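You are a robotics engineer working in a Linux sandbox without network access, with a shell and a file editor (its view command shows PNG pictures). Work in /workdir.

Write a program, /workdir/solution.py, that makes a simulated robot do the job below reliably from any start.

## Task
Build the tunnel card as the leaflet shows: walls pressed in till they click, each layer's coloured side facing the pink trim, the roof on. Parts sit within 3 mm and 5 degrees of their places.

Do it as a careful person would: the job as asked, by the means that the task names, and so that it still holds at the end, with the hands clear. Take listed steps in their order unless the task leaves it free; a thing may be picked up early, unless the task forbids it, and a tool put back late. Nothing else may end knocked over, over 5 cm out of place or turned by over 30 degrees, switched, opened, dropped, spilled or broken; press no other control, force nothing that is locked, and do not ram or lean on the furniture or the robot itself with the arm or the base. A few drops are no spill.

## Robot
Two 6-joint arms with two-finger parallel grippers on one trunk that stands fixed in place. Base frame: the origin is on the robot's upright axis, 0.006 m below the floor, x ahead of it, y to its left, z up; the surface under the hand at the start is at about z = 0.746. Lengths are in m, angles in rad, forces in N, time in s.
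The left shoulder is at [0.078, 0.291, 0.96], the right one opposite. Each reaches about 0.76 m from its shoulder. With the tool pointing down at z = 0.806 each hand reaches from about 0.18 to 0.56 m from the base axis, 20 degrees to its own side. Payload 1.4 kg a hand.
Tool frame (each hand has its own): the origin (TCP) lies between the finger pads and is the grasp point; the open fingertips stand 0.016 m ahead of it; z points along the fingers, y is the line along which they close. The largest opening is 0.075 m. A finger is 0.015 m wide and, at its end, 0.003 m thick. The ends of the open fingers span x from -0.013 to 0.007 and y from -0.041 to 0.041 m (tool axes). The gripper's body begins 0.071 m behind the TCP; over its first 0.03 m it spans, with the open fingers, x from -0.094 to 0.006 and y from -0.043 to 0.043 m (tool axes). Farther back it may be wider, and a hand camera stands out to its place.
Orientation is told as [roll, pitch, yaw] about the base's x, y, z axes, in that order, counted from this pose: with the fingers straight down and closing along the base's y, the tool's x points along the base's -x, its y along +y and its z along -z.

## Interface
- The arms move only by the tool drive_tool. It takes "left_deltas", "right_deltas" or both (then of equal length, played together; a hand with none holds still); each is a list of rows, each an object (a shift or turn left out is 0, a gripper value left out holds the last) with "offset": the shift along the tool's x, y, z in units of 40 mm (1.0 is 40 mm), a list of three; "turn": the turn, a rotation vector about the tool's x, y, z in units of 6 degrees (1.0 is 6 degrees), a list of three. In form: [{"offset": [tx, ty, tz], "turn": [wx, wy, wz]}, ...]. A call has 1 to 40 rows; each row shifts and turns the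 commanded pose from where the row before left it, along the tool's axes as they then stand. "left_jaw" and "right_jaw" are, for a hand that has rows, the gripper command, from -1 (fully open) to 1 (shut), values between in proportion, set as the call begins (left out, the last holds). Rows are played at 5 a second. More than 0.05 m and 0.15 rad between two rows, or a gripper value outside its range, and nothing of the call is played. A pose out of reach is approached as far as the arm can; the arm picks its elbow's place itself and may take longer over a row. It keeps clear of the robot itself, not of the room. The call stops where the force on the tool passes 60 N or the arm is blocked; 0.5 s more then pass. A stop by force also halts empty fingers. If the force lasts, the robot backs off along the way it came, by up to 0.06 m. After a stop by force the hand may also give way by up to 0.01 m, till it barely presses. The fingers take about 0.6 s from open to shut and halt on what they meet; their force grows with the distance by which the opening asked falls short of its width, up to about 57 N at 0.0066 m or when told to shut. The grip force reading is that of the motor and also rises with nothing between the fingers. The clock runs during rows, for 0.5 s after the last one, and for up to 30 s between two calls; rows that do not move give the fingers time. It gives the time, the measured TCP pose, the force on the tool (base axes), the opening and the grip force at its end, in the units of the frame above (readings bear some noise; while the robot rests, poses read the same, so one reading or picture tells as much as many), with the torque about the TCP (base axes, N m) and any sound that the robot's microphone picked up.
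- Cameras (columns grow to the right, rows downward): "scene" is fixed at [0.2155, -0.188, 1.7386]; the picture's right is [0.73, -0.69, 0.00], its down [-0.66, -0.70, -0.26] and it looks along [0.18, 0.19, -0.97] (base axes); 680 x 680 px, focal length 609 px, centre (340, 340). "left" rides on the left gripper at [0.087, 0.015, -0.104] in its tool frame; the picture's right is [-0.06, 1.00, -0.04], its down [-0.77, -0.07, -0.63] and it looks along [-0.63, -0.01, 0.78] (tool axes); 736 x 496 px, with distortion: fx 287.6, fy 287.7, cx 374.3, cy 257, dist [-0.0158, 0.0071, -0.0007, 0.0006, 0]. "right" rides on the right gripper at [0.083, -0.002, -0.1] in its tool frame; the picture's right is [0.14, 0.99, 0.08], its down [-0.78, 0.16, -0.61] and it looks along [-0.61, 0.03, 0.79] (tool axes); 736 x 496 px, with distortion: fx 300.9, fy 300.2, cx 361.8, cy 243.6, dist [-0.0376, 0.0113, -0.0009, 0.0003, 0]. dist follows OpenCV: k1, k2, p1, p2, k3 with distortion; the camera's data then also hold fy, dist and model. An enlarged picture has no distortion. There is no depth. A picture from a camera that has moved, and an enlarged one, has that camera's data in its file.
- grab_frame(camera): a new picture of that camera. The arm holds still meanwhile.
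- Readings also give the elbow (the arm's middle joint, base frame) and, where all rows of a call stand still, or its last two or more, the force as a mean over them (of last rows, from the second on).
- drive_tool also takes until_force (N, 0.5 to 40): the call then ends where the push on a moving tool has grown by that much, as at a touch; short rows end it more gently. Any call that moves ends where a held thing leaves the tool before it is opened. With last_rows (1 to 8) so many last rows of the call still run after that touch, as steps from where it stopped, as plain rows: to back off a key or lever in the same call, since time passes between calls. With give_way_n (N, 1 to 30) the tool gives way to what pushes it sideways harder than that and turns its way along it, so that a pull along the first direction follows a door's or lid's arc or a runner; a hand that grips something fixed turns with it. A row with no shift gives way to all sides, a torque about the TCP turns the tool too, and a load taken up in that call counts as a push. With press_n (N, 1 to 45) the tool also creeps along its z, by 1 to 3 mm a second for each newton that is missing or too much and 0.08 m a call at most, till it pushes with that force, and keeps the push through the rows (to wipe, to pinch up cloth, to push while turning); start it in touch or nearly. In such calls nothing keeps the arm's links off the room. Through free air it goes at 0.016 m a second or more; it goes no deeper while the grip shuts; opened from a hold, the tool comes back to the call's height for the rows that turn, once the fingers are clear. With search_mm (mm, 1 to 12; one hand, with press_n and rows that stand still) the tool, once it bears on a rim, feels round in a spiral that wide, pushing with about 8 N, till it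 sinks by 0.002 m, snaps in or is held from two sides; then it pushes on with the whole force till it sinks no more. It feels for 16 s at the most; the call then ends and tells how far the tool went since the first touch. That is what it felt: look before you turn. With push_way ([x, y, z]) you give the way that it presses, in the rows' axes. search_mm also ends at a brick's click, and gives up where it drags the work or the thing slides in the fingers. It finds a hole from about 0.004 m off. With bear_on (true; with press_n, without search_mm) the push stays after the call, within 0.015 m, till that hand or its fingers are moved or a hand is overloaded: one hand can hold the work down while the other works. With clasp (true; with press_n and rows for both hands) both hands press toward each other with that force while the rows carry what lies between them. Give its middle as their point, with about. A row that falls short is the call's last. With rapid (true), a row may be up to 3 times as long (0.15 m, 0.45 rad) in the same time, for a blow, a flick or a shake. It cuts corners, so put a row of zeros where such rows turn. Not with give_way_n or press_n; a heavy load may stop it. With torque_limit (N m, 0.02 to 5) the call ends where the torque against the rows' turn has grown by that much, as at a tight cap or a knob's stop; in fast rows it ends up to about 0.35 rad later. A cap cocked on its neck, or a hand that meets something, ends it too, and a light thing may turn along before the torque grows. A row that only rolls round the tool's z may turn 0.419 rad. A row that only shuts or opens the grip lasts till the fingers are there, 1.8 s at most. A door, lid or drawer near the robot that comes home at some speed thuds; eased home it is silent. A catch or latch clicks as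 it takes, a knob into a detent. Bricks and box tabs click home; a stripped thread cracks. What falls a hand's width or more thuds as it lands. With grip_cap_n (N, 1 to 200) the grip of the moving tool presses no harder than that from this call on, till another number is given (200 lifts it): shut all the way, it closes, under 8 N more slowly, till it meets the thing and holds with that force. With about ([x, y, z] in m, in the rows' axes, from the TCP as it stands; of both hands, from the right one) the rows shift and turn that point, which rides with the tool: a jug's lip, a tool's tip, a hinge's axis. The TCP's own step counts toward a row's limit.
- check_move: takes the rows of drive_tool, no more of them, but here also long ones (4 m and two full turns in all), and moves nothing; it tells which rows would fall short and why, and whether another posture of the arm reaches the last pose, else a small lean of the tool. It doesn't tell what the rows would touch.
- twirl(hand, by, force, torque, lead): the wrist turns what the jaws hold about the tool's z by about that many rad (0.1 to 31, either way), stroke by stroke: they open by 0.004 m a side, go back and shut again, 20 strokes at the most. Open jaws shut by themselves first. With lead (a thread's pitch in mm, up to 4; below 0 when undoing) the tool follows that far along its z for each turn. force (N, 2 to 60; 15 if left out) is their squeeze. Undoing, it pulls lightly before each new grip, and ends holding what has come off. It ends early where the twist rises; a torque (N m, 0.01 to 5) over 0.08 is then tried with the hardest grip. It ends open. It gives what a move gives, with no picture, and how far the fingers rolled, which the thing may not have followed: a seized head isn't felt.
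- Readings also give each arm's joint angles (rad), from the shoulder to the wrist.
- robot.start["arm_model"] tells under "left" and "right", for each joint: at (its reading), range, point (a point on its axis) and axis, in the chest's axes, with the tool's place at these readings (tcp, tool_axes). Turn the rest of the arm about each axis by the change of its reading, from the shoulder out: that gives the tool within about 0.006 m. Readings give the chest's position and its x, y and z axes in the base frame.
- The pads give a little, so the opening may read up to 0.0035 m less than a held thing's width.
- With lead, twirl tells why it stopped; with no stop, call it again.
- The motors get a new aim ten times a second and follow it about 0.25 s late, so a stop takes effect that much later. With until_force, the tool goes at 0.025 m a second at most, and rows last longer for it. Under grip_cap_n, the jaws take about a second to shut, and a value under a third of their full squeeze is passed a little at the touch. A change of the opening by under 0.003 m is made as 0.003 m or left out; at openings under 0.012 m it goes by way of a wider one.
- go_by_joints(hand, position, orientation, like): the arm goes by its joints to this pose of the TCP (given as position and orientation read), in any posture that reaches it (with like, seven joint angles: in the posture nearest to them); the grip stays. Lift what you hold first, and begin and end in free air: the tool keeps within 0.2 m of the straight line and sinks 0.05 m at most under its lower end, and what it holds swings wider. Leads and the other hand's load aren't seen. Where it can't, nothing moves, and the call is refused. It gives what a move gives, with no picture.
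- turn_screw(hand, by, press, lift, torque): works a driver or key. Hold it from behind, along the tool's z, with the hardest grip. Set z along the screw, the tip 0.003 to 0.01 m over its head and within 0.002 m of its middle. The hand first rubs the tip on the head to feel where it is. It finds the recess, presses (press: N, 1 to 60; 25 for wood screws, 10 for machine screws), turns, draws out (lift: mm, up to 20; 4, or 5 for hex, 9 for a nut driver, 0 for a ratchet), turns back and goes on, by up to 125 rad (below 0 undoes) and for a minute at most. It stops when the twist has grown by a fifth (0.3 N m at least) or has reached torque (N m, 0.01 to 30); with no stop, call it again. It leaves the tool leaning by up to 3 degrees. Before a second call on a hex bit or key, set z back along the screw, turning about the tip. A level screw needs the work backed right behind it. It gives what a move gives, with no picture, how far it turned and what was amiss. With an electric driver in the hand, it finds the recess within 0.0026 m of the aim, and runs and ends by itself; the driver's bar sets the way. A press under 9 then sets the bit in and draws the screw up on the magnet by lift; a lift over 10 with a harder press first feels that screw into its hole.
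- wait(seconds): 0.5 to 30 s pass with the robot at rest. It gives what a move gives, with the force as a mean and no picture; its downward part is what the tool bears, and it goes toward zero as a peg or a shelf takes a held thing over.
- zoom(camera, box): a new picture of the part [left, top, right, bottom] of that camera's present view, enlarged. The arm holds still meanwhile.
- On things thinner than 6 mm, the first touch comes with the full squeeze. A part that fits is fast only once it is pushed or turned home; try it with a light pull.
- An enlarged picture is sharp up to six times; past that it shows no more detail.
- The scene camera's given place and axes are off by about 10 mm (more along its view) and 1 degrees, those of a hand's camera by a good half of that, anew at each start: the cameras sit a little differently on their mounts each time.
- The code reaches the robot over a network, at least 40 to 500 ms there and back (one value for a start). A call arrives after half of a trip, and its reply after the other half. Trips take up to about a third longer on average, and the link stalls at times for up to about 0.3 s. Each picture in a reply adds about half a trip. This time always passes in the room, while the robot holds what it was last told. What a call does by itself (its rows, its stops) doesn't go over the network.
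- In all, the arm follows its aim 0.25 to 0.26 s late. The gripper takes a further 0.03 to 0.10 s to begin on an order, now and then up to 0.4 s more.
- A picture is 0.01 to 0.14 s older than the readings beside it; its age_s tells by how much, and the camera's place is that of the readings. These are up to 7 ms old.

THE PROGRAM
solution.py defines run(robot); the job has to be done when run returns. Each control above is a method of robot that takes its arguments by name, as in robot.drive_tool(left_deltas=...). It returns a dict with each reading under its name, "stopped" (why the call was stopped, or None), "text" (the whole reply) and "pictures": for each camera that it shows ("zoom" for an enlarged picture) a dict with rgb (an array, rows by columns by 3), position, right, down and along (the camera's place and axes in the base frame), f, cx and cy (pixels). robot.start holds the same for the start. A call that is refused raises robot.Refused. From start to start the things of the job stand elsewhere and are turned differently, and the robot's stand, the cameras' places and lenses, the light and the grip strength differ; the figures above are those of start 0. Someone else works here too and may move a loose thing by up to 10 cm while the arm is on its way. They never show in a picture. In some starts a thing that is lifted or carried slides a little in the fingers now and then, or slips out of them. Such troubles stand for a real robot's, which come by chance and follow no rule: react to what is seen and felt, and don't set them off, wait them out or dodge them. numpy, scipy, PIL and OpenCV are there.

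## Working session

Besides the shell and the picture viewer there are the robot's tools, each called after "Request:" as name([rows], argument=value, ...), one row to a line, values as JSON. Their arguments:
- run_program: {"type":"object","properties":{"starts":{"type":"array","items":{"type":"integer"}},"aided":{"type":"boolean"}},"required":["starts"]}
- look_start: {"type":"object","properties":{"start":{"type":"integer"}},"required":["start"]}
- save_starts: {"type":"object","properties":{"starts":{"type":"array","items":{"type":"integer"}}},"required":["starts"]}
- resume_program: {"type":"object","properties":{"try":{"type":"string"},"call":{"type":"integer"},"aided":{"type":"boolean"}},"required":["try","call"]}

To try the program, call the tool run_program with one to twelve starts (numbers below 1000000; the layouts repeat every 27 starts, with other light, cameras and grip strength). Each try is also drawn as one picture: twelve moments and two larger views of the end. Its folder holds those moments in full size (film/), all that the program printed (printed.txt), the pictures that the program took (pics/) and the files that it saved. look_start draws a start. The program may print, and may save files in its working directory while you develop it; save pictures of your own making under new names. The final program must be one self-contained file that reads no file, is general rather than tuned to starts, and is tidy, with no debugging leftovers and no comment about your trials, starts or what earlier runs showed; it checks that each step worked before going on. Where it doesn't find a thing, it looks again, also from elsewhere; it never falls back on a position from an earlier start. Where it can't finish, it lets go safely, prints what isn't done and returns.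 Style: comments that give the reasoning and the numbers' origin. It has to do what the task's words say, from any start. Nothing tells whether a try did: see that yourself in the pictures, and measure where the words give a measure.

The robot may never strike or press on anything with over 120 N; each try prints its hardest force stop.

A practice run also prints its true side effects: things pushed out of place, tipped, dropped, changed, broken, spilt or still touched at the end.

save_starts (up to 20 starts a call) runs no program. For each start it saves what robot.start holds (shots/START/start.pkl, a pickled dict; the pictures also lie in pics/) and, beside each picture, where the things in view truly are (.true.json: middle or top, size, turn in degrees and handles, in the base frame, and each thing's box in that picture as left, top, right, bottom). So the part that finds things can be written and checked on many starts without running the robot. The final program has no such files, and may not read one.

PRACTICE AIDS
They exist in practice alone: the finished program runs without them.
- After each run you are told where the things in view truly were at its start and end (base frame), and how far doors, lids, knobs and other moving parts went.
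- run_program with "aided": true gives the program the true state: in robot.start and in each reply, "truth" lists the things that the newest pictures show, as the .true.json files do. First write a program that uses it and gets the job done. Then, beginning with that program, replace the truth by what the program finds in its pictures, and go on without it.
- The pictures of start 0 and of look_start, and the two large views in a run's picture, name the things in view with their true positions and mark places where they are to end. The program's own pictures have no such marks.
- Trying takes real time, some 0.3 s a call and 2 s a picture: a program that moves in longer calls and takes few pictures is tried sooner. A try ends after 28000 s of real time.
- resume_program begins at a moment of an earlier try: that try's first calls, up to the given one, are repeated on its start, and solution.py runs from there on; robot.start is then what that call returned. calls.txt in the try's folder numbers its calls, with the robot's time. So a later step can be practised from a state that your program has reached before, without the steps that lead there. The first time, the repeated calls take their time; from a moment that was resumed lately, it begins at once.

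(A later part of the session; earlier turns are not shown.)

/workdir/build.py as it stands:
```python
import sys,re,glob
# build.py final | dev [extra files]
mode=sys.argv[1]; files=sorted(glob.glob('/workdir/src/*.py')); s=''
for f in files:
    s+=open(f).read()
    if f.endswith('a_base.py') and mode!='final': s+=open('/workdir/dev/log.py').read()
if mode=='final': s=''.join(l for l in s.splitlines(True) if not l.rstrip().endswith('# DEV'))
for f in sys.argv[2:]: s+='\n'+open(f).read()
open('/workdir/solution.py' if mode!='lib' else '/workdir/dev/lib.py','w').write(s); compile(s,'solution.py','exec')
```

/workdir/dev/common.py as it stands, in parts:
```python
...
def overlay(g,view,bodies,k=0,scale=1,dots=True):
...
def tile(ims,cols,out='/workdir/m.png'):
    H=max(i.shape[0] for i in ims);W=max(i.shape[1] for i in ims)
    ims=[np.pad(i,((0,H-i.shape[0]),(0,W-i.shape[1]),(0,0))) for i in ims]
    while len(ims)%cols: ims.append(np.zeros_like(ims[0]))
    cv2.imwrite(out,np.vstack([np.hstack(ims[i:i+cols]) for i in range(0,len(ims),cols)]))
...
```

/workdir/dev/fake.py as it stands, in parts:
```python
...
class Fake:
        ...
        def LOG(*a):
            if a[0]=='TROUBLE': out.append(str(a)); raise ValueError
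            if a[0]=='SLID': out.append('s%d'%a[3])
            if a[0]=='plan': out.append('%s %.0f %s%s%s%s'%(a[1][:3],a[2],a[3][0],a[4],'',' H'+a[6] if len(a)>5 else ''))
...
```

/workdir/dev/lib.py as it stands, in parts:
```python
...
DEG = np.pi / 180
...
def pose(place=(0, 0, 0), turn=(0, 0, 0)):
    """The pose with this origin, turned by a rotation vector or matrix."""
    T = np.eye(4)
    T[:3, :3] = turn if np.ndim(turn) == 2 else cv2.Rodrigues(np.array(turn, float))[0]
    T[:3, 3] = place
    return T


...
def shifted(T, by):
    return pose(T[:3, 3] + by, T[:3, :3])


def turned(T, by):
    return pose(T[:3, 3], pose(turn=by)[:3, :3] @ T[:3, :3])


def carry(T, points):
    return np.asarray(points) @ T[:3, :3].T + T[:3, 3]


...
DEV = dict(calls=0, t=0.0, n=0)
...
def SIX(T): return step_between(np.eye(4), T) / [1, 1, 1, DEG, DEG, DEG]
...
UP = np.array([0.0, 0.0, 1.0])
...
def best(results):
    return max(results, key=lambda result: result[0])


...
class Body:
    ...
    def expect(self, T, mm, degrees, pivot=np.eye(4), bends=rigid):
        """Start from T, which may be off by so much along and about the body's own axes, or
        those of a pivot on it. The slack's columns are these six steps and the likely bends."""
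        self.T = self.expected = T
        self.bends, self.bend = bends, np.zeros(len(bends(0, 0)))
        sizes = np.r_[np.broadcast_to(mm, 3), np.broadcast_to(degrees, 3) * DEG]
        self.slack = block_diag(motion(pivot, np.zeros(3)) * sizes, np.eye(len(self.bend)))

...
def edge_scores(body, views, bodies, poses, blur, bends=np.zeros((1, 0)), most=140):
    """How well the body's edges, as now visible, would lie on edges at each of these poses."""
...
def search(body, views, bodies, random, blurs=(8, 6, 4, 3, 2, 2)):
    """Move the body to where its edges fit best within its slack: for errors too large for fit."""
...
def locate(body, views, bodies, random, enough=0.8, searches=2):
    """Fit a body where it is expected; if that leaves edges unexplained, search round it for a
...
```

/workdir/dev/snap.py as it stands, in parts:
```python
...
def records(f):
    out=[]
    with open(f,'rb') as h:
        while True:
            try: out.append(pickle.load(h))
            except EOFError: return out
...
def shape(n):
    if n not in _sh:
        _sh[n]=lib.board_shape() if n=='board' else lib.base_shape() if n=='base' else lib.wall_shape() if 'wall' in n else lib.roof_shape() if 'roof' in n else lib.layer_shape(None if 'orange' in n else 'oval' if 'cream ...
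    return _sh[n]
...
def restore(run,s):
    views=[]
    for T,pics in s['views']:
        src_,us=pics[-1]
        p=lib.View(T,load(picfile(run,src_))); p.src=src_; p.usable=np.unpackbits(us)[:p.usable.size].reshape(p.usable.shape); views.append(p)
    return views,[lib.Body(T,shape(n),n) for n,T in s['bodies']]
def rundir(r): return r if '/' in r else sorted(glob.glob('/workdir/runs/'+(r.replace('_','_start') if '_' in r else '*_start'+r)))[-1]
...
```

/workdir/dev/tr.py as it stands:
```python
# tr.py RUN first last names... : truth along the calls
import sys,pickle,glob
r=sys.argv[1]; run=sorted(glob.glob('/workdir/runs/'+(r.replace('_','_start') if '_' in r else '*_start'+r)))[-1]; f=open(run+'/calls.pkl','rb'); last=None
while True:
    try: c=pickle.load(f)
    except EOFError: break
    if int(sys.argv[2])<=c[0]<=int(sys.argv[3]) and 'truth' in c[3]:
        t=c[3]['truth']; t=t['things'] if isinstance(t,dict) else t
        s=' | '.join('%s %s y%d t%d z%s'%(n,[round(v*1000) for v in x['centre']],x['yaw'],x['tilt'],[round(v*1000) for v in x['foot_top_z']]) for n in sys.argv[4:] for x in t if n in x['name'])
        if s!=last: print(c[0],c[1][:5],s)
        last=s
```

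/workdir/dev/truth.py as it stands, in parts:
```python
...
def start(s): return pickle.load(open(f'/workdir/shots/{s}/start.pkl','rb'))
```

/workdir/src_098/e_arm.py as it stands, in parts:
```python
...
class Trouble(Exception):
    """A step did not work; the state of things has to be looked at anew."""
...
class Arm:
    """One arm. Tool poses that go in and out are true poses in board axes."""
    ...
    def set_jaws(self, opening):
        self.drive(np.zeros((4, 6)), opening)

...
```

View /workdir/runs/065_start125/film.png

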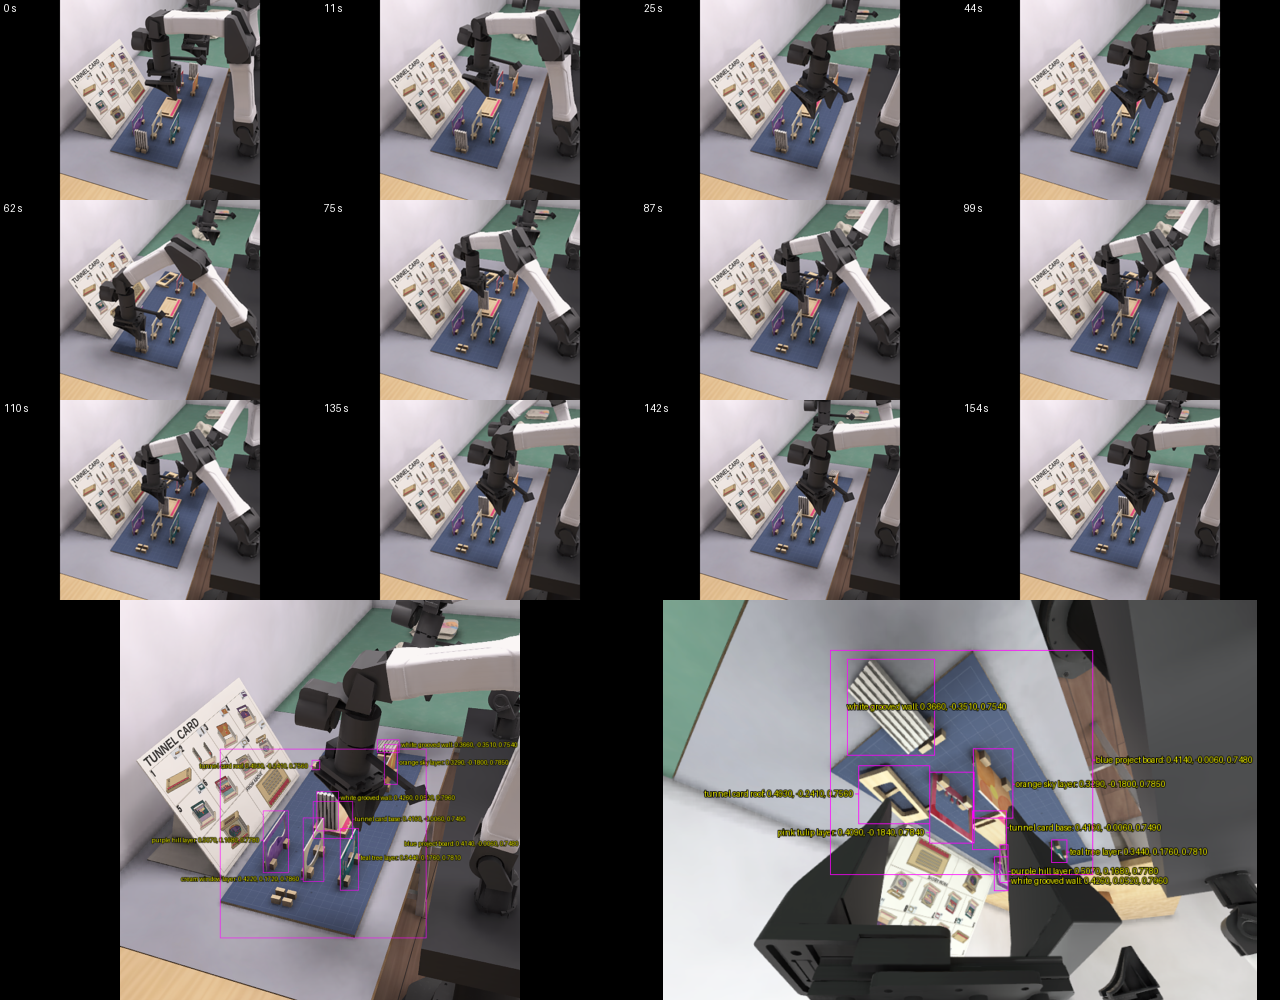

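```bash
cd /workdir && sed -n 512,530p runs/055_start107/log.txt | cut -c1-200; cat > dev/slides.py <<'E'
import glob,re,collections,numpy as np
seen={}
for run in sorted(glob.glob('/workdir/runs/0[4-9]*_start*')):
    try: L=open(run+'/log.txt').read().split('\n')
    except: continue
    first=False;out=[]
    for l in L:
        if re.match(r'\d+ \d+s closed',l): first=True
        m=re.match(r'\d+ \d+s watch (\w+).*slid \[(.*?)\]',l)
        if m and first:
            v=np.array(m[2].split(),float); first=False
            out.append((m[1][:3],v))
    if len(out)>=6: seen[run.split('start')[1]+'/'+run.split('/')[-1][:3]]=out
n=0
for k,o in sorted(seen.items(),key=lambda kv:int(kv[0].split('/')[0])):
    s=' '.join('%s(%.0f)'%(p,v[2]) for p,v in o if v[2]<-3.5)
    if s: print(k,s,end=' | '); n+=1
print(n,len(seen),len({k.split('/')[0] for k in seen}))
E
python3 dev/slides.py
```

```text
292 402s   locate top [0.46 0.64 0.64] [ -7.43   1.68 101.95   0.03  -0.03   0.03] [ 1.15  0.    0.11 -0.    0.    0.1 ]
292 402s   locate top [0.65 0.65 0.65] [ -7.42   1.68 101.95   0.03  -0.03   0.04] [-0.33 -0.    0.11 -0.    0.    0.1 ]
292 402s BOW cream layer -0.272 0.923
292 402s PLACED cream layer 1 [ 0.04  0.09 -0.    0.   -0.    0.03] base [-0.48  1.64 -0.09]
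292 402s plan roof 9.63 right (0 -40 13|t40 to90)
292 402s travel left 24 0 [-224.53  265.1   252.93]
293 411s travel right 24 0 [  73.05 -279.42   74.27]
295 414s glance right 0.829 [ 1.41  0.22  0.06 -0.11  0.09  0.01] 0.944
295 414s   locate roof [0.96] [ 104.78 -229.36    8.14    0.12   -0.14  -31.94] [ 0.19  0.04 -0.07  0.23  0.1   0.12]
297 418s closed 54.8 [-0.01 -1.32 -0.37 -0.13 -0.12 -0.14]
298 420s   TEXT ['stopped in row 6 (right hand): the held thing left the tool; the commanded pose is now the measured one'] stopped in row 6 (right hand): the held thing left the tool; the commanded p
298 420s TROUBLE the right arm was stopped in row 6 (right hand): the held thing left the tool; the commanded pose is now the measured one
301 424s travel left 24 0 [-224.53  265.07  252.97]
302 426s travel right 24 0 [-269.64 -366.05  247.09]
303 429s travel right 24 0 [  -0.82 -234.87  215.22]
305 432s glance right 0.889 [-0.69 -1.59 -1.9  -0.07 -0.09  0.11] 0.945
305 432s travel right 24 0 [  -3.94 -182.2   209.95]
307 434s glance right 0.799 [-0.03 -0.02 -1.85  0.14  0.16 -0.1 ] 0.945
307 434s travel right 24 0 [  22.57 -314.6   209.97]
74/047 roo(-7) | 92/055 lef(-11) | 95/055 lef(-4) | 97/055 lef(-6) | 97/093 lef(-4) roo(-5) | 103/055 roo(-5) | 107/055 lef(-6) | 108/062 rig(-5) roo(-6) | 108/085 roo(-6) | 114/062 roo(-16) | 115/062 lef(-4) | 117/062 lef(-6) | 120/065 rig(-7) | 120/070 rig(-20) roo(-4) | 120/074 rig(-6) | 121/065 lef(-6) | 121/070 rig(-4) | 122/065 roo(-5) | 124/065 roo(-4) | 124/070 rig(-7) | 127/065 lef(-7) rig(-6) | 127/070 roo(-11) | 127/092 rig(-7) | 128/070 rig(-7) | 128/092 rig(-5) | 128/097 lef(-7) roo(-12) | 129/065 lef(-5) | 130/065 rig(-8) | 139/074 lef(-8) | 142/074 rig(-5) | 147/081 lef(-6) rig(-7) | 151/097 rig(-4) | 151/098 rig(-15) | 152/081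 rig(-8) | 152/097 lef(-8) | 158/085 rig(-5) | 36 112 80
```

```bash
cd /workdir && cat dev/tip.py; cat dev/snap.py; cat dev/pics.py; cat dev/fake.py; cat > dev/xdrop.py <<'E'
# practice only: let a wall fall somewhere along its carry, to exercise the recovery
_follow = Arm.follow
def follow(self, aims, start, opening=None):
    import inspect
    rng = DEV.setdefault('rng', np.random.default_rng(int(self.cell.robot.start['pictures']['scene']['rgb'].sum()) + SEED))
    victim = DEV.setdefault('victim', rng.choice(VICTIMS))
    if self.held and self.held.name == victim and not DEV.get('dropped') and any(f.function == 'travel' for f in inspect.stack()):
        DEV['dropped'] = True
        n = int(rng.integers(1, len(aims) + 1)) if rng.random() < 0.75 else len(aims)
        _follow(self, aims[:n], start)
        self.set_jaws(self.held.grasp.width + 8)
        LOG('DROPPED', victim, n, len(aims), SIX(self.held.T))
        raise Trouble('dropped on purpose')
    _follow(self, aims, start, opening)
Arm.follow = follow
SEED, VICTIMS = 0, ['left wall', 'right wall']
E
python3 build.py dev dev/xdrop.py
```

```text
from fake import *
import importlib; lib=importlib.reload(lib)
def at(r,call):
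    run=rundir(r); C={c[0]:c for c in records(run+'/calls.pkl')}; S=dict(records(run+'/states.pkl'))
    while C[call][1]!='grab_frame': call+=1
    pics={c:load(run+'/pics/000_%s.png'%c) for c in ('left','right')}
    last=max(k for k in C if k<call and C[k][1]=='drive_tool')
    class R:
        start=dict(C[last][3],pictures=pics,arm_model=truth.start(0)['arm_model'])
        def grab_frame(s,camera): return dict(pictures={camera:load(picfile(run,'%d_'%call))})
    cell=lib.Cell(R()); lib.RESTORE(cell,S[call]); t=C[last][3]['truth']; t=t['things'] if isinstance(t,dict) else t
    return cell,cell.arms[C[call][2]['camera']=='right'],{x['name']:x for x in t}
if __name__=='__main__':
  lib.SNAP=lambda *a:None; lib.LOG=lambda *a:print('  ',*a) if a[0]=='TIPPED?' else None
  for r,call in (('093_124',249),('093_124',256),('093_151',254),('093_151',731),('081_145',197),('081_148',218),('081_149',231),('081_149',245),('081_152',240),('092_172',237),('092_172',279)):
    cell,arm,t=at(r,call); t0=time.time(); flat=lib.measure_tunnel(cell,[cell.glance(arm)]); b=t.get('tunnel card base',{})
    print(r,call,flat,lib.SIX(cell.base.T)[[0,1,5]],b.get('tilt'),b.get('yaw',0)-t.get('blue project board',{}).get('yaw',0),'%.0fs'%(time.time()-t0))
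# snap.py RUN [index|tag ...] [-k picture] : overlays of snapshots
import sys; sys.path.insert(0,'/workdir/dev')
from common import *
import subprocess
subprocess.run(['python3','/workdir/build.py','lib'])
import lib; g=vars(lib)
def records(f):
    out=[]
    with open(f,'rb') as h:
        while True:
            try: out.append(pickle.load(h))
            except EOFError: return out
_sh={}
def shape(n):
    if n not in _sh:
        _sh[n]=lib.board_shape() if n=='board' else lib.base_shape() if n=='base' else lib.wall_shape() if 'wall' in n else lib.roof_shape() if 'roof' in n else lib.layer_shape(None if 'orange' in n else 'oval' if 'cream' in n else 'frame')
    return _sh[n]
_map={}
def picfile(run,src_):
    if run not in _map:
        calls=[c[0] for c in records(run+'/calls.pkl') if c[1] in ('grab_frame','zoom')]
        files=sorted(glob.glob(run+'/pics/*.png'),key=lambda f:int(f.split('/')[-1].split('_')[0]))
        _map[run]=dict(zip(calls[::-1],files[::-1]))
    return _map[run][int(src_.split('_')[0])]
def restore(run,s):
    views=[]
    for T,pics in s['views']:
        src_,us=pics[-1]
        p=lib.View(T,load(picfile(run,src_))); p.src=src_; p.usable=np.unpackbits(us)[:p.usable.size].reshape(p.usable.shape); views.append(p)
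    return views,[lib.Body(T,shape(n),n) for n,T in s['bodies']]
def rundir(r): return r if '/' in r else sorted(glob.glob('/workdir/runs/'+(r.replace('_','_start') if '_' in r else '*_start'+r)))[-1]
if __name__=='__main__':
    import argparse
    ap=argparse.ArgumentParser(); ap.add_argument('run'); ap.add_argument('idx',nargs='*',type=int); ap.add_argument('-k',type=int,default=-1); ap.add_argument('-s',type=float,default=1); ap.add_argument('-c',type=int,default=2); ap.add_argument('-v',type=int,nargs='*'); ap.add_argument('-raw',action='store_true')
    a=ap.parse_args(); run=rundir(a.run); S=records(run+'/snaps.pkl')
    if not a.idx: print([(i,s['tag'],s['call']) for i,s in enumerate(S)]); sys.exit()
    ims=[]
    for i in a.idx:
        views,bodies=restore(run,S[i])
        for j,v in enumerate(views):
            if a.v and j not in a.v: continue
            im=overlay(g,v,[] if a.raw else bodies,a.k,a.s*736/v.size[0]); cv2.putText(im,f"{i} {S[i]['tag']} {v.src}",(5,15),0,0.5,(0,255,255),1); ims.append(im)
    tile(ims,min(a.c,len(ims)))
import json,cv2,numpy as np
def load(f):
    c=json.load(open(f[:-4]+'.json'))
    c={k:(np.array(v) if isinstance(v,list) else v) for k,v in c.items()}
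    c['rgb']=cv2.imread(f)[:,:,::-1].copy(); return c
# offline planning test with a kinematic robot and perfect knowledge
import sys; sys.path.insert(0,'/workdir/dev')
from snap import *
from lib import *
import truth
class Fake:
    class Refused(Exception): pass
    def __init__(s,st):
        s.start=st; s.st={k:v for k,v in st.items() if k!='pictures'}; s.n=0; s.rows=0
    def drive_tool(s,**k):
        s.n+=1
        for h in ('left','right'):
            if h+'_deltas' not in k: continue
            T=pose(np.array(s.st[h+'_position'])*1000,Rotation.from_euler('xyz',s.st[h+'_orientation']).as_matrix()@TOOL_DOWN)
            for r in k[h+'_deltas']:
                o,w=np.array(r.get('offset',(0,0,0)))*40,np.array(r.get('turn',(0,0,0)))*6*DEG; s.rows+=1
                assert np.linalg.norm(o)<50 and np.linalg.norm(w)<.15,(o,w)
                T=stepped(T,np.r_[o,w])
            s.st[h+'_position']=T[:3,3]/1000; s.st[h+'_orientation']=Rotation.from_matrix(T[:3,:3]@TOOL_DOWN).as_euler('xyz')
            if h+'_jaw' in k: s.st[h+'_opening']=(1-k[h+'_jaw'])*.0375 or s.width/1000
        return dict(s.st,stopped=None,text='heard: snap')
def make(n,dx=0,dy=0):
    st=truth.start(n); T=truth.things(n); c,yaw,sc=truth.board(T); rb=Fake(st); cell=Cell(rb); cell.scale=sc; cell.stand=inverse(pose(c*1000+(dx,dy,0),UP*yaw))
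    cell.glance=lambda a,**k:type("V",(),dict(sure=True)); cell.calibrate_mount=lambda a:True
    def hunt(part,*a):
        for t in T:
            p=carry(inverse(pose(c*1000,UP*yaw)),np.array(t['centre'])*1000)/sc
            if part.kind in t['name'] and 'tunnel' in t['name']+'tunnel'*('grooved' in t['name']) and p[1]*part.T[1,3]>0:
                part.T=pose((p[0],p[1],part.T[2,3]),UP*((t['yaw']*DEG-yaw+np.pi)%np.pi-np.pi/2))
        return 1
    lib.hunt=hunt; return rb,cell
import collections
lib.still_there=lambda *a:True; lib.watch=lambda *a:1; lib.face_colour=lambda c,l,v:np.array(lib.LAYERS[[2,4,1,0,3][lib.LAYER_STANDS.index(tuple(l.T[:2,3]))]][2]); lib.close_ups=lambda *a:0; lib.find_at_seat=lambda c,p:(setattr(p,"T",c.seat(p)),1)[1]; lib.measure_tunnel=lambda *a:collections.defaultdict(lambda:1); lib.SNAP=lambda *a:None
_take=lib.take
def take(cell,part,arm,grasp,*a): cell.robot.width=grasp.width*cell.scale; return _take(cell,part,arm,grasp,*a)
lib.take=take
_ho=lib.hand_over
def ho(cell,giver,place,grasp): cell.robot.width=grasp.width*cell.scale; return _ho(cell,giver,place,grasp)
lib.hand_over=ho
_dn=lib.draw_nearer
def dn(cell,arm): cell.robot.width=31; return _dn(cell,arm)
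lib.draw_nearer=dn
if __name__=='__main__':
    for n in map(int,sys.argv[1:]):
        out=[]
        def LOG(*a):
            if a[0]=='TROUBLE': out.append(str(a)); raise ValueError
            if a[0]=='SLID': out.append('s%d'%a[3])
            if a[0]=='plan': out.append('%s %.0f %s%s%s%s'%(a[1][:3],a[2],a[3][0],a[4],'',' H'+a[6] if len(a)>5 else ''))
        lib.LOG=LOG; rb,cell=make(n); t=time.time()
        try: lib.build(cell)
        except Exception as e: out.append('FAIL '+repr(e)+' @'+' '.join(f.name for f in traceback.extract_tb(e.__traceback__)))
        print(n,'%.0fs'%(time.time()-t),rb.n,'; '.join(out).replace('to-90','L').replace('to90','R').replace(' to0','').replace(' to-0','').replace('(0 ','(').replace(' 81|',' ').replace(' 0 86|',' '),flush=True)
```

Request:
run_program(starts=[1,2,3,4,5,6,7,8,9,10,11,12], aided=true)

```text
start 1: the simulator could not run this start; take another

start 2: the simulator could not run this start; take another

start 3: the simulator could not run this start; take another

start 4: the simulator could not run this start; take another

start 5: the program ran to its end; ended at 199 s after 110 calls; force stops 0; side effects: tunnel wall1 was dropped, not set down; picture: runs/099_start5/film.png
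truly, at the start (base frame, m): orange sky layer middle [0.366, -0.279, 0.793], turned -87.0 degrees; purple hill layer middle [0.51, 0.106, 0.785], turned -87.0 degrees; teal tree layer middle [0.337, 0.096, 0.788], turned -87.0 degrees; pink tulip layer middle [0.448, -0.274, 0.792], turned -87.0 degrees; cream window layer middle [0.422, 0.101, 0.794], turned -87.0 degrees; tunnel card roof middle [0.533, -0.324, 0.762], turned 100.0 degrees; white grooved wall middle [0.434, 0.225, 0.8], turned 93.0 degrees; white grooved wall middle [0.41, -0.4, 0.8], turned 93.0 degrees; tunnel card base middle [0.434, -0.087, 0.754], turned -87.0 degrees; blue project board middle [0.432, -0.087, 0.753], turned -87.0 degrees; beech feed block middle [0.324, 0.685, 0.767], turned -52.0 degrees; black hand wheel middle [0.463, 0.679, 0.784], turned -86.0 degrees; tunnel card leaflet middle [0.705, -0.071, 0.873], turned -90.0 degrees; black bearing clamp middle [0.323, 0.769, 0.749], turned -83.0 degrees; silver bearing block middle [0.32, 0.819, 0.76], turned -86.0 degrees
truly, at the end (base frame, m): orange sky layer middle [0.366, -0.279, 0.793], turned -87.0 degrees; purple hill layer middle [0.51, 0.106, 0.785], turned -87.0 degrees; teal tree layer middle [0.337, 0.096, 0.788], turned -87.0 degrees; pink tulip layer middle [0.448, -0.274, 0.792], turned -87.0 degrees; cream window layer middle [0.422, 0.101, 0.794], turned -87.0 degrees; tunnel card roof middle [0.533, -0.324, 0.762], turned 100.0 degrees; white grooved wall middle [0.437, -0.023, 0.804], turned 93.0 degrees; white grooved wall middle [0.44, -0.198, 0.8], turned 94.0 degrees; tunnel card base middle [0.433, -0.086, 0.754], turned -86.0 degrees; blue project board middle [0.432, -0.087, 0.753], turned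 -87.0 degrees; beech feed block middle [0.324, 0.685, 0.767], turned -52.0 degrees
Setback: dropped on purpose.
Setback: the right wall can't be taken where it is.
Setback: the right wall can't be taken where it is.
Setback: the right wall can't be taken where it is.
Setback: the right wall can't be taken where it is.
Not built in: right wall, orange layer, purple layer, teal layer, pink layer, cream layer, roof

start 6: the simulator could not run this start; take another

start 7: the program ran to its end; ended at 185 s after 96 calls; force stops 0; side effects: none; picture: runs/099_start7/film.png
truly, at the start (base frame, m): orange sky layer middle [0.37, -0.33, 0.791], turned -93.0 degrees; purple hill layer middle [0.549, 0.024, 0.784], turned -93.0 degrees; teal tree layer middle [0.383, 0.031, 0.786], turned -93.0 degrees; pink tulip layer middle [0.452, -0.334, 0.79], turned -93.0 degrees; cream window layer middle [0.463, 0.027, 0.792], turned -93.0 degrees; tunnel card roof middle [0.536, -0.366, 0.762], turned -93.0 degrees; white grooved wall middle [0.502, 0.145, 0.798], turned 88.0 degrees; white grooved wall middle [0.392, -0.427, 0.798], turned 88.0 degrees; tunnel card base middle [0.457, -0.153, 0.754], turned -93.0 degrees; blue project board middle [0.456, -0.153, 0.753], turned -93.0 degrees; beech feed block middle [0.437, 0.585, 0.768], turned -133.0 degrees; black hand wheel middle [0.565, 0.603, 0.785], turned -92.0 degrees; black bearing clamp middle [0.435, 0.71, 0.749], turned -89.0 degrees; silver bearing block middle [0.437, 0.76, 0.761], turned -92.0 degrees; tunnel card leaflet middle [0.733, -0.152, 0.873], turned -95.0 degrees
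truly, at the end (base frame, m): orange sky layer middle [0.37, -0.33, 0.791], turned -93.0 degrees; purple hill layer middle [0.549, 0.024, 0.784], turned -93.0 degrees; teal tree layer middle [0.383, 0.031, 0.786], turned -93.0 degrees; pink tulip layer middle [0.448, -0.386, 0.79], turned -93.0 degrees; cream window layer middle [0.462, 0.027, 0.792], turned -93.0 degrees; tunnel card roof middle [0.536, -0.366, 0.762], turned -93.0 degrees; white grooved wall middle [0.466, -0.092, 0.802], turned 88.0 degrees; white grooved wall middle [0.456, -0.256, 0.768], turned 88.0 degrees; tunnel card base middle [0.456, -0.151, 0.754], turned -92.0 degrees; blue project board middle [0.456, -0.153, 0.753], turned -93.0 degrees; tunnel card leaflet middle [0.733, -0.152, 0.873], turned -95.0 degrees; beech feed block middle [0.437, 0.585, 0.768], turned -133.0 degrees
Setback: dropped on purpose.
er
    seek(cell, part)
    ~~~~^^^^^^^^^^^^
  File "solution.py", line 1230, in seek
    if found < 0.6: raise ValueError('lost')  # DEV
                    ^^^^^^^^^^^^^^^^^^^^^^^^
ValueError: lost

start 8: the program ran to its end; ended at 141 s after 89 calls; force stops 0; side effects: tunnel wall1 was dropped, not set down; picture: runs/099_start8/film.png
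truly, at the start (base frame, m): orange sky layer middle [0.405, -0.31, 0.797], turned -92.0 degrees; purple hill layer middle [0.592, 0.062, 0.79], turned -92.0 degrees; teal tree layer middle [0.417, 0.07, 0.792], turned -92.0 degrees; pink tulip layer middle [0.49, -0.314, 0.796], turned -92.0 degrees; cream window layer middle [0.502, 0.066, 0.798], turned -93.0 degrees; tunnel card roof middle [0.589, -0.345, 0.766], turned -129.0 degrees; white grooved wall middle [0.527, 0.19, 0.805], turned 88.0 degrees; white grooved wall middle [0.44, -0.437, 0.805], turned 88.0 degrees; tunnel card base middle [0.496, -0.124, 0.758], turned -92.0 degrees; blue project board middle [0.494, -0.124, 0.757], turned -92.0 degrees
truly, at the end (base frame, m): orange sky layer middle [0.403, -0.31, 0.797], turned -92.0 degrees; purple hill layer middle [0.592, 0.062, 0.79], turned -92.0 degrees; teal tree layer middle [0.417, 0.07, 0.792], turned -92.0 degrees; pink tulip layer middle [0.488, -0.314, 0.796], turned -92.0 degrees; cream window layer middle [0.502, 0.066, 0.798], turned -93.0 degrees; tunnel card roof middle [0.589, -0.345, 0.766], turned -129.0 degrees; white grooved wall middle [0.504, -0.06, 0.809], turned 88.0 degrees; white grooved wall middle [0.435, -0.297, 0.805], turned 87.0 degrees; tunnel card base middle [0.494, -0.123, 0.758], turned -92.0 degrees; blue project board middle [0.494, -0.124, 0.757], turned -92.0 degrees; beech feed block middle [0.493, 0.598, 0.771], turned -116.0 degrees; tunnel card leaflet middle [0.779, -0.257, 0.877], turned -94.0 degrees
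Setback: dropped on purpose.
er
    seek(cell, part)
    ~~~~^^^^^^^^^^^^
  File "solution.py", line 1230, in seek
    if found < 0.6: raise ValueError('lost')  # DEV
                    ^^^^^^^^^^^^^^^^^^^^^^^^
ValueError: lost

start 9: the program ran to its end; ended at 129 s after 58 calls; force stops 0; side effects: none; picture: runs/099_start9/film.png
truly, at the start (base frame, m): orange sky layer middle [0.439, -0.174, 0.798], turned -85.0 degrees; purple hill layer middle [0.571, 0.207, 0.791], turned -85.0 degrees; teal tree layer middle [0.402, 0.192, 0.793], turned -85.0 degrees; pink tulip layer middle [0.522, -0.166, 0.797], turned -85.0 degrees; cream window layer middle [0.482, 0.199, 0.799], turned -85.0 degrees; tunnel card roof middle [0.607, -0.199, 0.768], turned -119.0 degrees; white grooved wall middle [0.477, 0.295, 0.805], turned 93.0 degrees; white grooved wall middle [0.49, -0.29, 0.805], turned 95.0 degrees; tunnel card base middle [0.503, 0.017, 0.76], turned -85.0 degrees; blue project board middle [0.501, 0.016, 0.759], turned -85.0 degrees
truly, at the end (base frame, m): orange sky layer middle [0.439, -0.174, 0.798], turned -85.0 degrees; purple hill layer middle [0.571, 0.207, 0.791], turned -85.0 degrees; teal tree layer middle [0.402, 0.192, 0.793], turned -85.0 degrees; pink tulip layer middle [0.522, -0.166, 0.797], turned -85.0 degrees; cream window layer middle [0.48, 0.2, 0.798], turned -85.0 degrees; tunnel card roof middle [0.607, -0.199, 0.768], turned -119.0 degrees; white grooved wall middle [0.502, 0.107, 0.804], turned 120.0 degrees; white grooved wall middle [0.49, -0.29, 0.805], turned 95.0 degrees; tunnel card base middle [0.503, 0.017, 0.76], turned -85.0 degrees; blue project board middle [0.501, 0.016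, 0.759], turned -85.0 degrees; tunnel card leaflet middle [0.777, 0.076, 0.879], turned -81.0 degrees
Setback: dropped on purpose.
er
    seek(cell, part)
    ~~~~^^^^^^^^^^^^
  File "solution.py", line 1230, in seek
    if found < 0.6: raise ValueError('lost')  # DEV
                    ^^^^^^^^^^^^^^^^^^^^^^^^
ValueError: lost

start 10: the program ran to its end; ended at 100 s after 46 calls; force stops 0; side effects: none; picture: runs/099_start10/film.png
truly, at the start (base frame, m): orange sky layer middle [0.403, -0.275, 0.792], turned -90.0 degrees; purple hill layer middle [0.56, 0.076, 0.785], turned -90.0 degrees; teal tree layer middle [0.399, 0.076, 0.788], turned -90.0 degrees; pink tulip layer middle [0.482, -0.275, 0.791], turned -90.0 degrees; cream window layer middle [0.476, 0.076, 0.793], turned -90.0 degrees; tunnel card roof middle [0.565, -0.303, 0.764], turned 90.0 degrees; white grooved wall middle [0.496, 0.166, 0.799], turned 98.0 degrees; white grooved wall middle [0.441, -0.39, 0.799], turned 90.0 degrees; beech feed block middle [0.453, 0.705, 0.77], turned -48.0 degrees; black hand wheel middle [0.552, 0.663, 0.787], turned -92.0 degrees; black bearing clamp middle [0.417, 0.761, 0.752], turned -87.0 degrees; silver bearing block middle [0.417, 0.811, 0.763], turned -90.0 degrees
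truly, at the end (base frame, m): orange sky layer middle [0.405, -0.275, 0.792], turned -90.0 degrees; purple hill layer middle [0.56, 0.076, 0.785], turned -90.0 degrees; teal tree layer middle [0.399, 0.076, 0.788], turned -90.0 degrees; pink tulip layer middle [0.482, -0.275, 0.791], turned -90.0 degrees; cream window layer middle [0.476, 0.076, 0.793], turned -90.0 degrees; tunnel card roof middle [0.565, -0.303, 0.764], turned 90.0 degrees; white grooved wall middle [0.406, -0.014, 0.774], turned 94.0 degrees; white grooved wall middle [0.441, -0.39, 0.799], turned 90.0 degrees; tunnel card base middle [0.479, -0.1, 0.756], turned -90.0 degrees; blue project board middle [0.478, -0.1, 0.755], turned -90.0 degrees; tunnel card leaflet middle [0.761, -0.114, 0.876], turned -86.0 degrees
Setback: dropped on purpose.
er
    seek(cell, part)
    ~~~~^^^^^^^^^^^^
  File "solution.py", line 1230, in seek
    if found < 0.6: raise ValueError('lost')  # DEV
                    ^^^^^^^^^^^^^^^^^^^^^^^^
ValueError: lost

start 11: the program ran to its end; ended at 106 s after 58 calls; force stops 0; side effects: none; picture: runs/099_start11/film.png
truly, at the start (base frame, m): orange sky layer middle [0.395, -0.132, 0.791], turned -89.0 degrees; purple hill layer middle [0.556, 0.245, 0.784], turned -89.0 degrees; teal tree layer middle [0.384, 0.242, 0.786], turned -89.0 degrees; pink tulip layer middle [0.478, -0.13, 0.79], turned -89.0 degrees; cream window layer middle [0.469, 0.243, 0.792], turned -89.0 degrees; tunnel card roof middle [0.574, -0.179, 0.76], turned -68.0 degrees; white grooved wall middle [0.486, 0.366, 0.798], turned 91.0 degrees; white grooved wall middle [0.436, -0.254, 0.798], turned 91.0 degrees; tunnel card base middle [0.472, 0.056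, 0.753], turned -89.0 degrees; blue project board middle [0.47, 0.056, 0.752], turned -89.0 degrees
truly, at the end (base frame, m): orange sky layer middle [0.395, -0.132, 0.791], turned -89.0 degrees; purple hill layer middle [0.556, 0.245, 0.784], turned -89.0 degrees; teal tree layer middle [0.384, 0.242, 0.786], turned -89.0 degrees; pink tulip layer middle [0.478, -0.13, 0.79], turned -89.0 degrees; cream window layer middle [0.469, 0.285, 0.792], turned -90.0 degrees; tunnel card roof middle [0.574, -0.179, 0.76], turned -68.0 degrees; white grooved wall middle [0.479, 0.164, 0.768], turned 91.0 degrees; white grooved wall middle [0.436, -0.254, 0.798], turned 91.0 degrees; tunnel card base middle [0.472, 0.056, 0.753], turned -89.0 degrees; blue project board middle [0.47, 0.056, 0.752], turned -89.0 degrees; tunnel card leaflet middle [0.748, 0.033, 0.871], turned -88.0 degrees
Setback: dropped on purpose.
er
    seek(cell, part)
    ~~~~^^^^^^^^^^^^
  File "solution.py", line 1230, in seek
    if found < 0.6: raise ValueError('lost')  # DEV
                    ^^^^^^^^^^^^^^^^^^^^^^^^
ValueError: lost

start 12: the program ran to its end; ended at 113 s after 58 calls; force stops 0; side effects: none; picture: runs/099_start12/film.png
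truly, at the start (base frame, m): orange sky layer middle [0.361, -0.2, 0.791], turned -96.0 degrees; purple hill layer middle [0.561, 0.148, 0.784], turned -96.0 degrees; teal tree layer middle [0.393, 0.165, 0.786], turned -96.0 degrees; pink tulip layer middle [0.444, -0.208, 0.79], turned -96.0 degrees; cream window layer middle [0.473, 0.157, 0.792], turned -95.0 degrees; tunnel card roof middle [0.537, -0.25, 0.761], turned 73.0 degrees; white grooved wall middle [0.506, 0.274, 0.798], turned 84.0 degrees; white grooved wall middle [0.373, -0.322, 0.798], turned 83.0 degrees; tunnel card base middle [0.459, -0.026, 0.754], turned -96.0 degrees; blue project board middle [0.457, -0.025, 0.753], turned -96.0 degrees; tunnel card leaflet middle [0.74, -0.075, 0.873], turned -96.0 degrees
truly, at the end (base frame, m): orange sky layer middle [0.361, -0.2, 0.791], turned -96.0 degrees; purple hill layer middle [0.561, 0.148, 0.784], turned -96.0 degrees; teal tree layer middle [0.393, 0.165, 0.786], turned -96.0 degrees; pink tulip layer middle [0.444, -0.208, 0.79], turned -96.0 degrees; cream window layer middle [0.473, 0.157, 0.792], turned -95.0 degrees; tunnel card roof middle [0.537, -0.25, 0.761], turned 73.0 degrees; white grooved wall middle [0.538, 0.027, 0.779], turned 83.0 degrees; white grooved wall middle [0.373, -0.322, 0.798], turned 83.0 degrees; tunnel card base middle [0.459, -0.026, 0.754], turned -96.0 degrees; blue project board middle [0.457, -0.025, 0.753], turned -96.0 degrees; tunnel card leaflet middle [0.74, -0.075, 0.873], turned -96.0 degrees
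Setback: dropped on purpose.
er
    seek(cell, part)
    ~~~~^^^^^^^^^^^^
  File "solution.py", line 1230, in seek
    if found < 0.6: raise ValueError('lost')  # DEV
                    ^^^^^^^^^^^^^^^^^^^^^^^^
ValueError: lost
```

```bash
cd /workdir && df -h . | tail -1 && du -sh runs && ls -d runs/099* && for s in 1 2 3 4 6; do ls runs/099_start$s 2>/dev/null | tr '\n' ' '; echo; done; for s in 5 7 8 9 10 11 12; do echo "== $s"; grep -E "DROPPED|heard" runs/099_start$s/log.txt | cut -c1-130; (cd dev; python3 tr.py 099_$s 30 200 wall | tail -2 | cut -c1-160); done
```

```text
/dev/vda        252G   16G   67G  19% /
14G	runs
runs/099_start1
runs/099_start10
runs/099_start11
runs/099_start12
runs/099_start2
runs/099_start3
runs/099_start4
runs/099_start5
runs/099_start6
runs/099_start7
runs/099_start8
runs/099_start9
calls.pkl log.txt pics printed.txt snaps.pkl solution.py states.pkl 
calls.pkl log.txt pics printed.txt snaps.pkl solution.py states.pkl 
calls.pkl log.txt pics printed.txt snaps.pkl solution.py states.pkl 
calls.pkl log.txt pics printed.txt snaps.pkl solution.py states.pkl 
calls.pkl log.txt pics printed.txt snaps.pkl solution.py states.pkl 
== 5
54 98s   TEXT ['heard: snap'] None
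70 128s   TEXT ['heard: thud'] None
70 128s DROPPED right wall 18 26 [   1.82 -112.64  120.92    0.27   -0.33    0.68]
69 drive wall [437, -23, 804] y93 t0 z[752, 856] | wall [440, -198, 920] y94 t0 z[868, 972]
70 drive wall [437, -23, 804] y93 t0 z[752, 856] | wall [440, -198, 800] y94 t0 z[748, 852]
== 7
57 111s   TEXT ['heard: snap'] None
73 146s DROPPED right wall 24 25 [  6.43 -58.39  56.71   0.35   0.48   0.71]
72 drive wall [466, -92, 802] y88 t0 z[752, 852] | wall [459, -208, 852] y88 t0 z[802, 903]
73 drive wall [466, -92, 802] y88 t0 z[752, 852] | wall [456, -256, 768] y88 t85 z[759, 778]
== 8
61 96s   TEXT ['heard: snap'] None
78 125s DROPPED right wall 14 26 [ -16.23 -180.2   120.91    0.21    0.05    0.29]
77 drive wall [504, -60, 809] y88 t0 z[756, 861] | wall [470, -303, 927] y88 t0 z[874, 979]
78 drive wall [504, -60, 809] y88 t0 z[756, 861] | wall [435, -297, 805] y87 t0 z[752, 857]
== 9
35 86s DROPPED left wall 24 24 [ 8.45 62.85 38.77  0.27  0.41 -0.25]
35 drive wall [500, 79, 817] y97 t4 z[765, 868] | wall [490, -290, 805] y95 t0 z[755, 856]
37 drive wall [502, 107, 804] y120 t47 z[760, 849] | wall [490, -290, 805] y95 t0 z[755, 856]
== 10
35 80s   TEXT ['heard: thud'] None
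35 80s DROPPED left wall 17 24 [ 10.62  96.07 121.38  -0.49   0.26   0.93]
34 drive wall [488, -11, 905] y91 t1 z[857, 954] | wall [441, -390, 799] y90 t0 z[751, 848]
35 drive wall [406, -14, 774] y94 t90 z[751, 797] | wall [441, -390, 799] y90 t0 z[751, 848]
== 11
35 71s DROPPED left wall 25 25 [ 7.94 62.27 38.19 -0.03  0.48  0.  ]
35 drive wall [478, 120, 810] y92 t4 z[758, 862] | wall [436, -254, 798] y91 t0 z[747, 850]
37 drive wall [479, 164, 768] y91 t85 z[757, 778] | wall [436, -254, 798] y91 t0 z[747, 850]
== 12
35 74s DROPPED left wall 24 26 [-8.74 64.39 72.97  0.01  0.24  0.29]
34 drive wall [453, 35, 870] y84 t1 z[819, 921] | wall [373, -322, 798] y83 t0 z[748, 849]
35 drive wall [538, 27, 779] y83 t98 z[748, 810] | wall [373, -322, 798] y83 t0 z[748, 849]
```

```bash
cd /workdir && for s in 1 2 3 4 6; do echo "== $s"; cat runs/099_start$s/printed.txt | tail -3; tail -3 runs/099_start$s/log.txt | cut -c1-160; done; cd dev; python3 - <<'E'
from snap import *
ims=[]
for s in (5,7,8,9,10,11,12):
    run=rundir('099_%d'%s); S=[x for x in records(run+'/snaps.pkl') if x['tag'].startswith('hunted')][0]
    views,b=restore(run,S)
    im=overlay(g,views[0],[],-1,0.62); cv2.putText(im,str(s),(5,15),0,0.5,(0,255,255),1); ims.append(im)
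tile(ims,3)
E
```

```text
== 1
Setback: dropped on purpose.
349 473s   locate cream layer [0.45 0.93] [  0.24 190.27   0.22  -0.02  -2.64  -0.05] [-0.13  0.29  0.01 -0.02 -1.85 -0.02]
349 473s   locate cream layer [0.53 0.93] [  0.34 190.27   0.23  -0.02  -2.72  -0.06] [-0.02  0.29  0.01 -0.02  4.07 -0.03]
349 473s   locate cream layer [0.45 0.93] [  0.21 190.26   0.22  -0.02  -2.61  -0.05] [-0.16  0.29  0.   -0.02 -3.82 -0.02]
== 2
Setback: dropped on purpose.
316 565s   locate pink layer [0.95] [  1.42   0.33 103.47   0.21  -0.09  -0.39] [ 0.05 -0.7   0.78  0.18  0.03 -0.1 ]
316 565s watch pink layer 0.941 [ 0.79 -0.29 -5.39  0.17 -0.08 -0.18] slid [-0.55  0.07  0.04  0.03 -0.01  0.05] base [ 0.25  0.8  -0.11] bend 0.06
316 565s IN pink layer 0
== 3
Setback: dropped on purpose.
337 508s watch pink layer 0.917 [ 0.8  -1.06  6.35  0.09 -0.2  -0.12] slid [-0.62  0.15 -0.83  0.06  0.03 -0.42] base [ 1.7  -1.93 -0.88] bend 0.117
338 511s   peck 4.4 [-0.89 -1.34  4.37 -0.19  0.31 -0.1 ] [1.6, 0.1, 1.2]
339 512s   peck 1.2 [-1.55 -0.98  1.24 -0.25  0.32 -0.05] [9.9, 4.7, 2.1]
== 4
Setback: dropped on purpose.
295 443s   locate tunnel [0.95] [ 2.28 -4.35 -0.02  0.04 -0.01 -0.75] [ 0.   -0.05 -0.02  0.04 -0.01  0.  ]
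295 443s   locate teal layer [0.92] [12.31 -3.94 89.71  0.46 -0.19 -0.88] [-0.1  -0.18 -0.34 -0.07 -0.   -0.12]
295 443s watch teal layer 0.924 [  0.32   0.88 -19.2    0.44  -0.19   0.01] slid [ 0.18  0.11 -0.02  0.03 -0.02  0.04] base [ 2.25 -4.13 -0.74] bend 0.302
== 6
Setback: dropped on purpose.
355 478s   locate pink layer [0.92] [ -0.18  -0.94 103.14  -0.04  -0.14  -0.53] [-0.27 -0.22  0.73 -0.07  0.07 -0.09]
355 478s watch pink layer 0.915 [ 0.77 -0.2  -5.76 -0.05 -0.12  0.01] slid [ 0.3   0.06 -0.06 -0.02 -0.05 -0.01] base [-0.26 -0.29 -0.36] bend 0.183
355 478s IN pink layer 0
```

View /workdir/m.png

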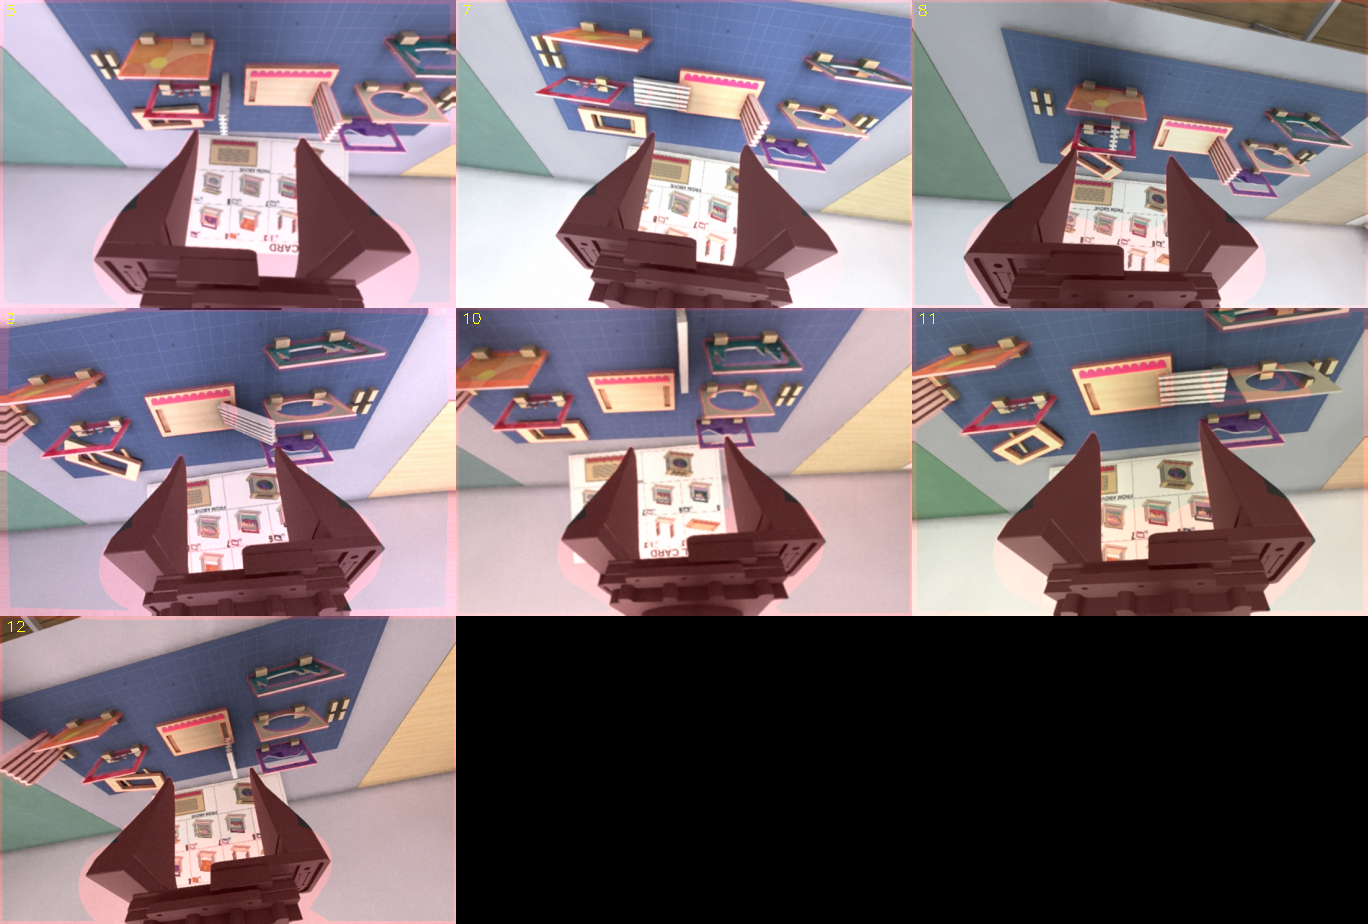

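```bash
cd /workdir && cd dev && cat > tumb.py <<'E'
from snap import *
from lib import *
lib.LOG=lambda *a:None
def tumbled(body, place):
    starts=[]
    for axis,tilt,yaw in product(np.eye(3)[:2], range(-75,91,15), range(0,180,12)):
        T=turned(pose(turn=axis*tilt*DEG), yaw*DEG*UP)
        h=carry(T,body.shape.hull)
        starts.append(shifted(T,np.r_[place[:2]-h.mean(0)[:2],-h[:,2].min()]))
    marks=np.arange(-140,141,8.)
    return starts,list(product(marks,marks,(0,10)))
def hunt2(body,views,bodies,starts,shifts,blur,rng):
    leads,results=[],[]
    for T in starts:
        body.expect(T,3,3)
        poses=np.tile(T,(len(shifts),1,1)); poses[:,:3,3]+=shifts
        score=edge_scores(body,views,[body],poses,blur)
        leads.append((score.max(),poses[score.argmax()]))
    t=time.time()
    for score,T in sorted(leads,key=lambda l:-l[0])[:12]:
        body.expect(T,6,6)
        results.append((locate(body,views,bodies,rng,0.8,3),body.T,score))
    print('  ',' '.join('%.2f>%.2f'%(r[2],r[0]) for r in results),'%.0fs'%(time.time()-t))
    found,body.T,_=best(results); return found
if __name__=='__main__':
  ims=[]
  for r in sys.argv[2:]:
    run=rundir(r); S=[x for x in records(run+'/snaps.pkl') if x['tag'].startswith('hunted')][0]
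    views,bodies=restore(run,S); part=[b for b in bodies if b.name==S['tag'][7:]][0]
    import re; m=re.search(r'DROPPED.*\[(.*)\]',open(run+'/log.txt').read()); p=np.array(m[1].split(),float) if m else np.array([-40,-315.])
    t=time.time(); f=hunt2(part,views,bodies,*tumbled(part,p),int(sys.argv[1]),np.random.default_rng(0))
    print(r,'%.2f'%f,carry(part.T,52.5*UP),'tilt %.0f'%np.degrees(np.arccos(part.T[2,2])),'%.0fs'%(time.time()-t),flush=True)
E
export OMP_NUM_THREADS=1; (python3 tumb.py 6 099_5 099_7 099_8 099_9 > /tmp/a.txt 2>&1 &) ; sleep 3; python3 tumb.py 6 099_10 099_11 099_12 065_125; sleep 10; cat /tmp/a.txt
```

```text
   0.44>0.28 0.43>0.40 0.42>0.47 0.41>0.49 0.40>0.58 0.40>0.51 0.40>0.35 0.40>0.73 0.39>0.48 0.37>0.57 0.37>0.33 0.37>0.53 4s
099_10 0.73 [-77.69  92.57  25.07] tilt 90 21s
   0.41>0.39 0.39>0.87 0.38>0.42 0.37>0.35 0.35>0.41 0.35>0.37 0.35>0.38 0.34>0.43 0.34>0.40 0.33>0.42 0.32>0.60 0.32>0.49 4s
099_11 0.87 [ 10.14 109.08  21.45] tilt 85 20s
   0.45>0.39 0.45>0.56 0.45>0.53 0.45>0.40 0.44>0.78 0.43>0.42 0.42>0.51 0.41>0.53 0.40>0.77 0.40>0.91 0.40>0.51 0.39>0.45 3s
099_12 0.91 [78.21 62.45 31.7 ] tilt 82 16s
   0.61>0.60 0.61>0.83 0.60>0.60 0.56>0.59 0.52>0.60 0.52>0.61 0.51>0.51 0.50>0.74 0.50>0.60 0.49>0.79 0.48>0.59 0.48>0.55 6s
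065_125 0.83 [ -32.76 -368.93   13.02] tilt 76 23s
   0.52>0.53 0.50>0.47 0.48>0.56 0.47>0.48 0.46>0.45 0.45>0.52 0.44>0.54 0.44>0.58 0.43>0.45 0.43>0.59 0.43>0.55 0.41>0.44 4s
099_5 0.59 [ 140.68 -123.7    32.81] tilt 66 21s
   0.47>0.87 0.47>0.60 0.46>0.51 0.45>0.72 0.45>0.81 0.44>0.55 0.44>0.70 0.43>0.67 0.43>0.53 0.43>0.86 0.43>0.55 0.43>0.73 4s
099_7 0.87 [   5.65 -107.64   21.71] tilt 85 18s
   0.39>0.55 0.38>0.51 0.37>0.51 0.36>0.38 0.36>0.46 0.35>0.54 0.35>0.48 0.35>0.42 0.34>0.52 0.34>0.65 0.33>0.54 0.33>0.49 4s
099_8 0.65 [127.89 -64.5   35.2 ] tilt 72 20s
   0.47>0.39 0.44>0.53 0.43>0.46 0.41>0.50 0.41>0.49 0.40>0.57 0.40>0.46 0.39>0.50 0.37>0.55 0.36>0.53 0.36>0.93 0.36>0.48 4s
099_9 0.93 [10.01 93.11 51.72] tilt 47 19s
```

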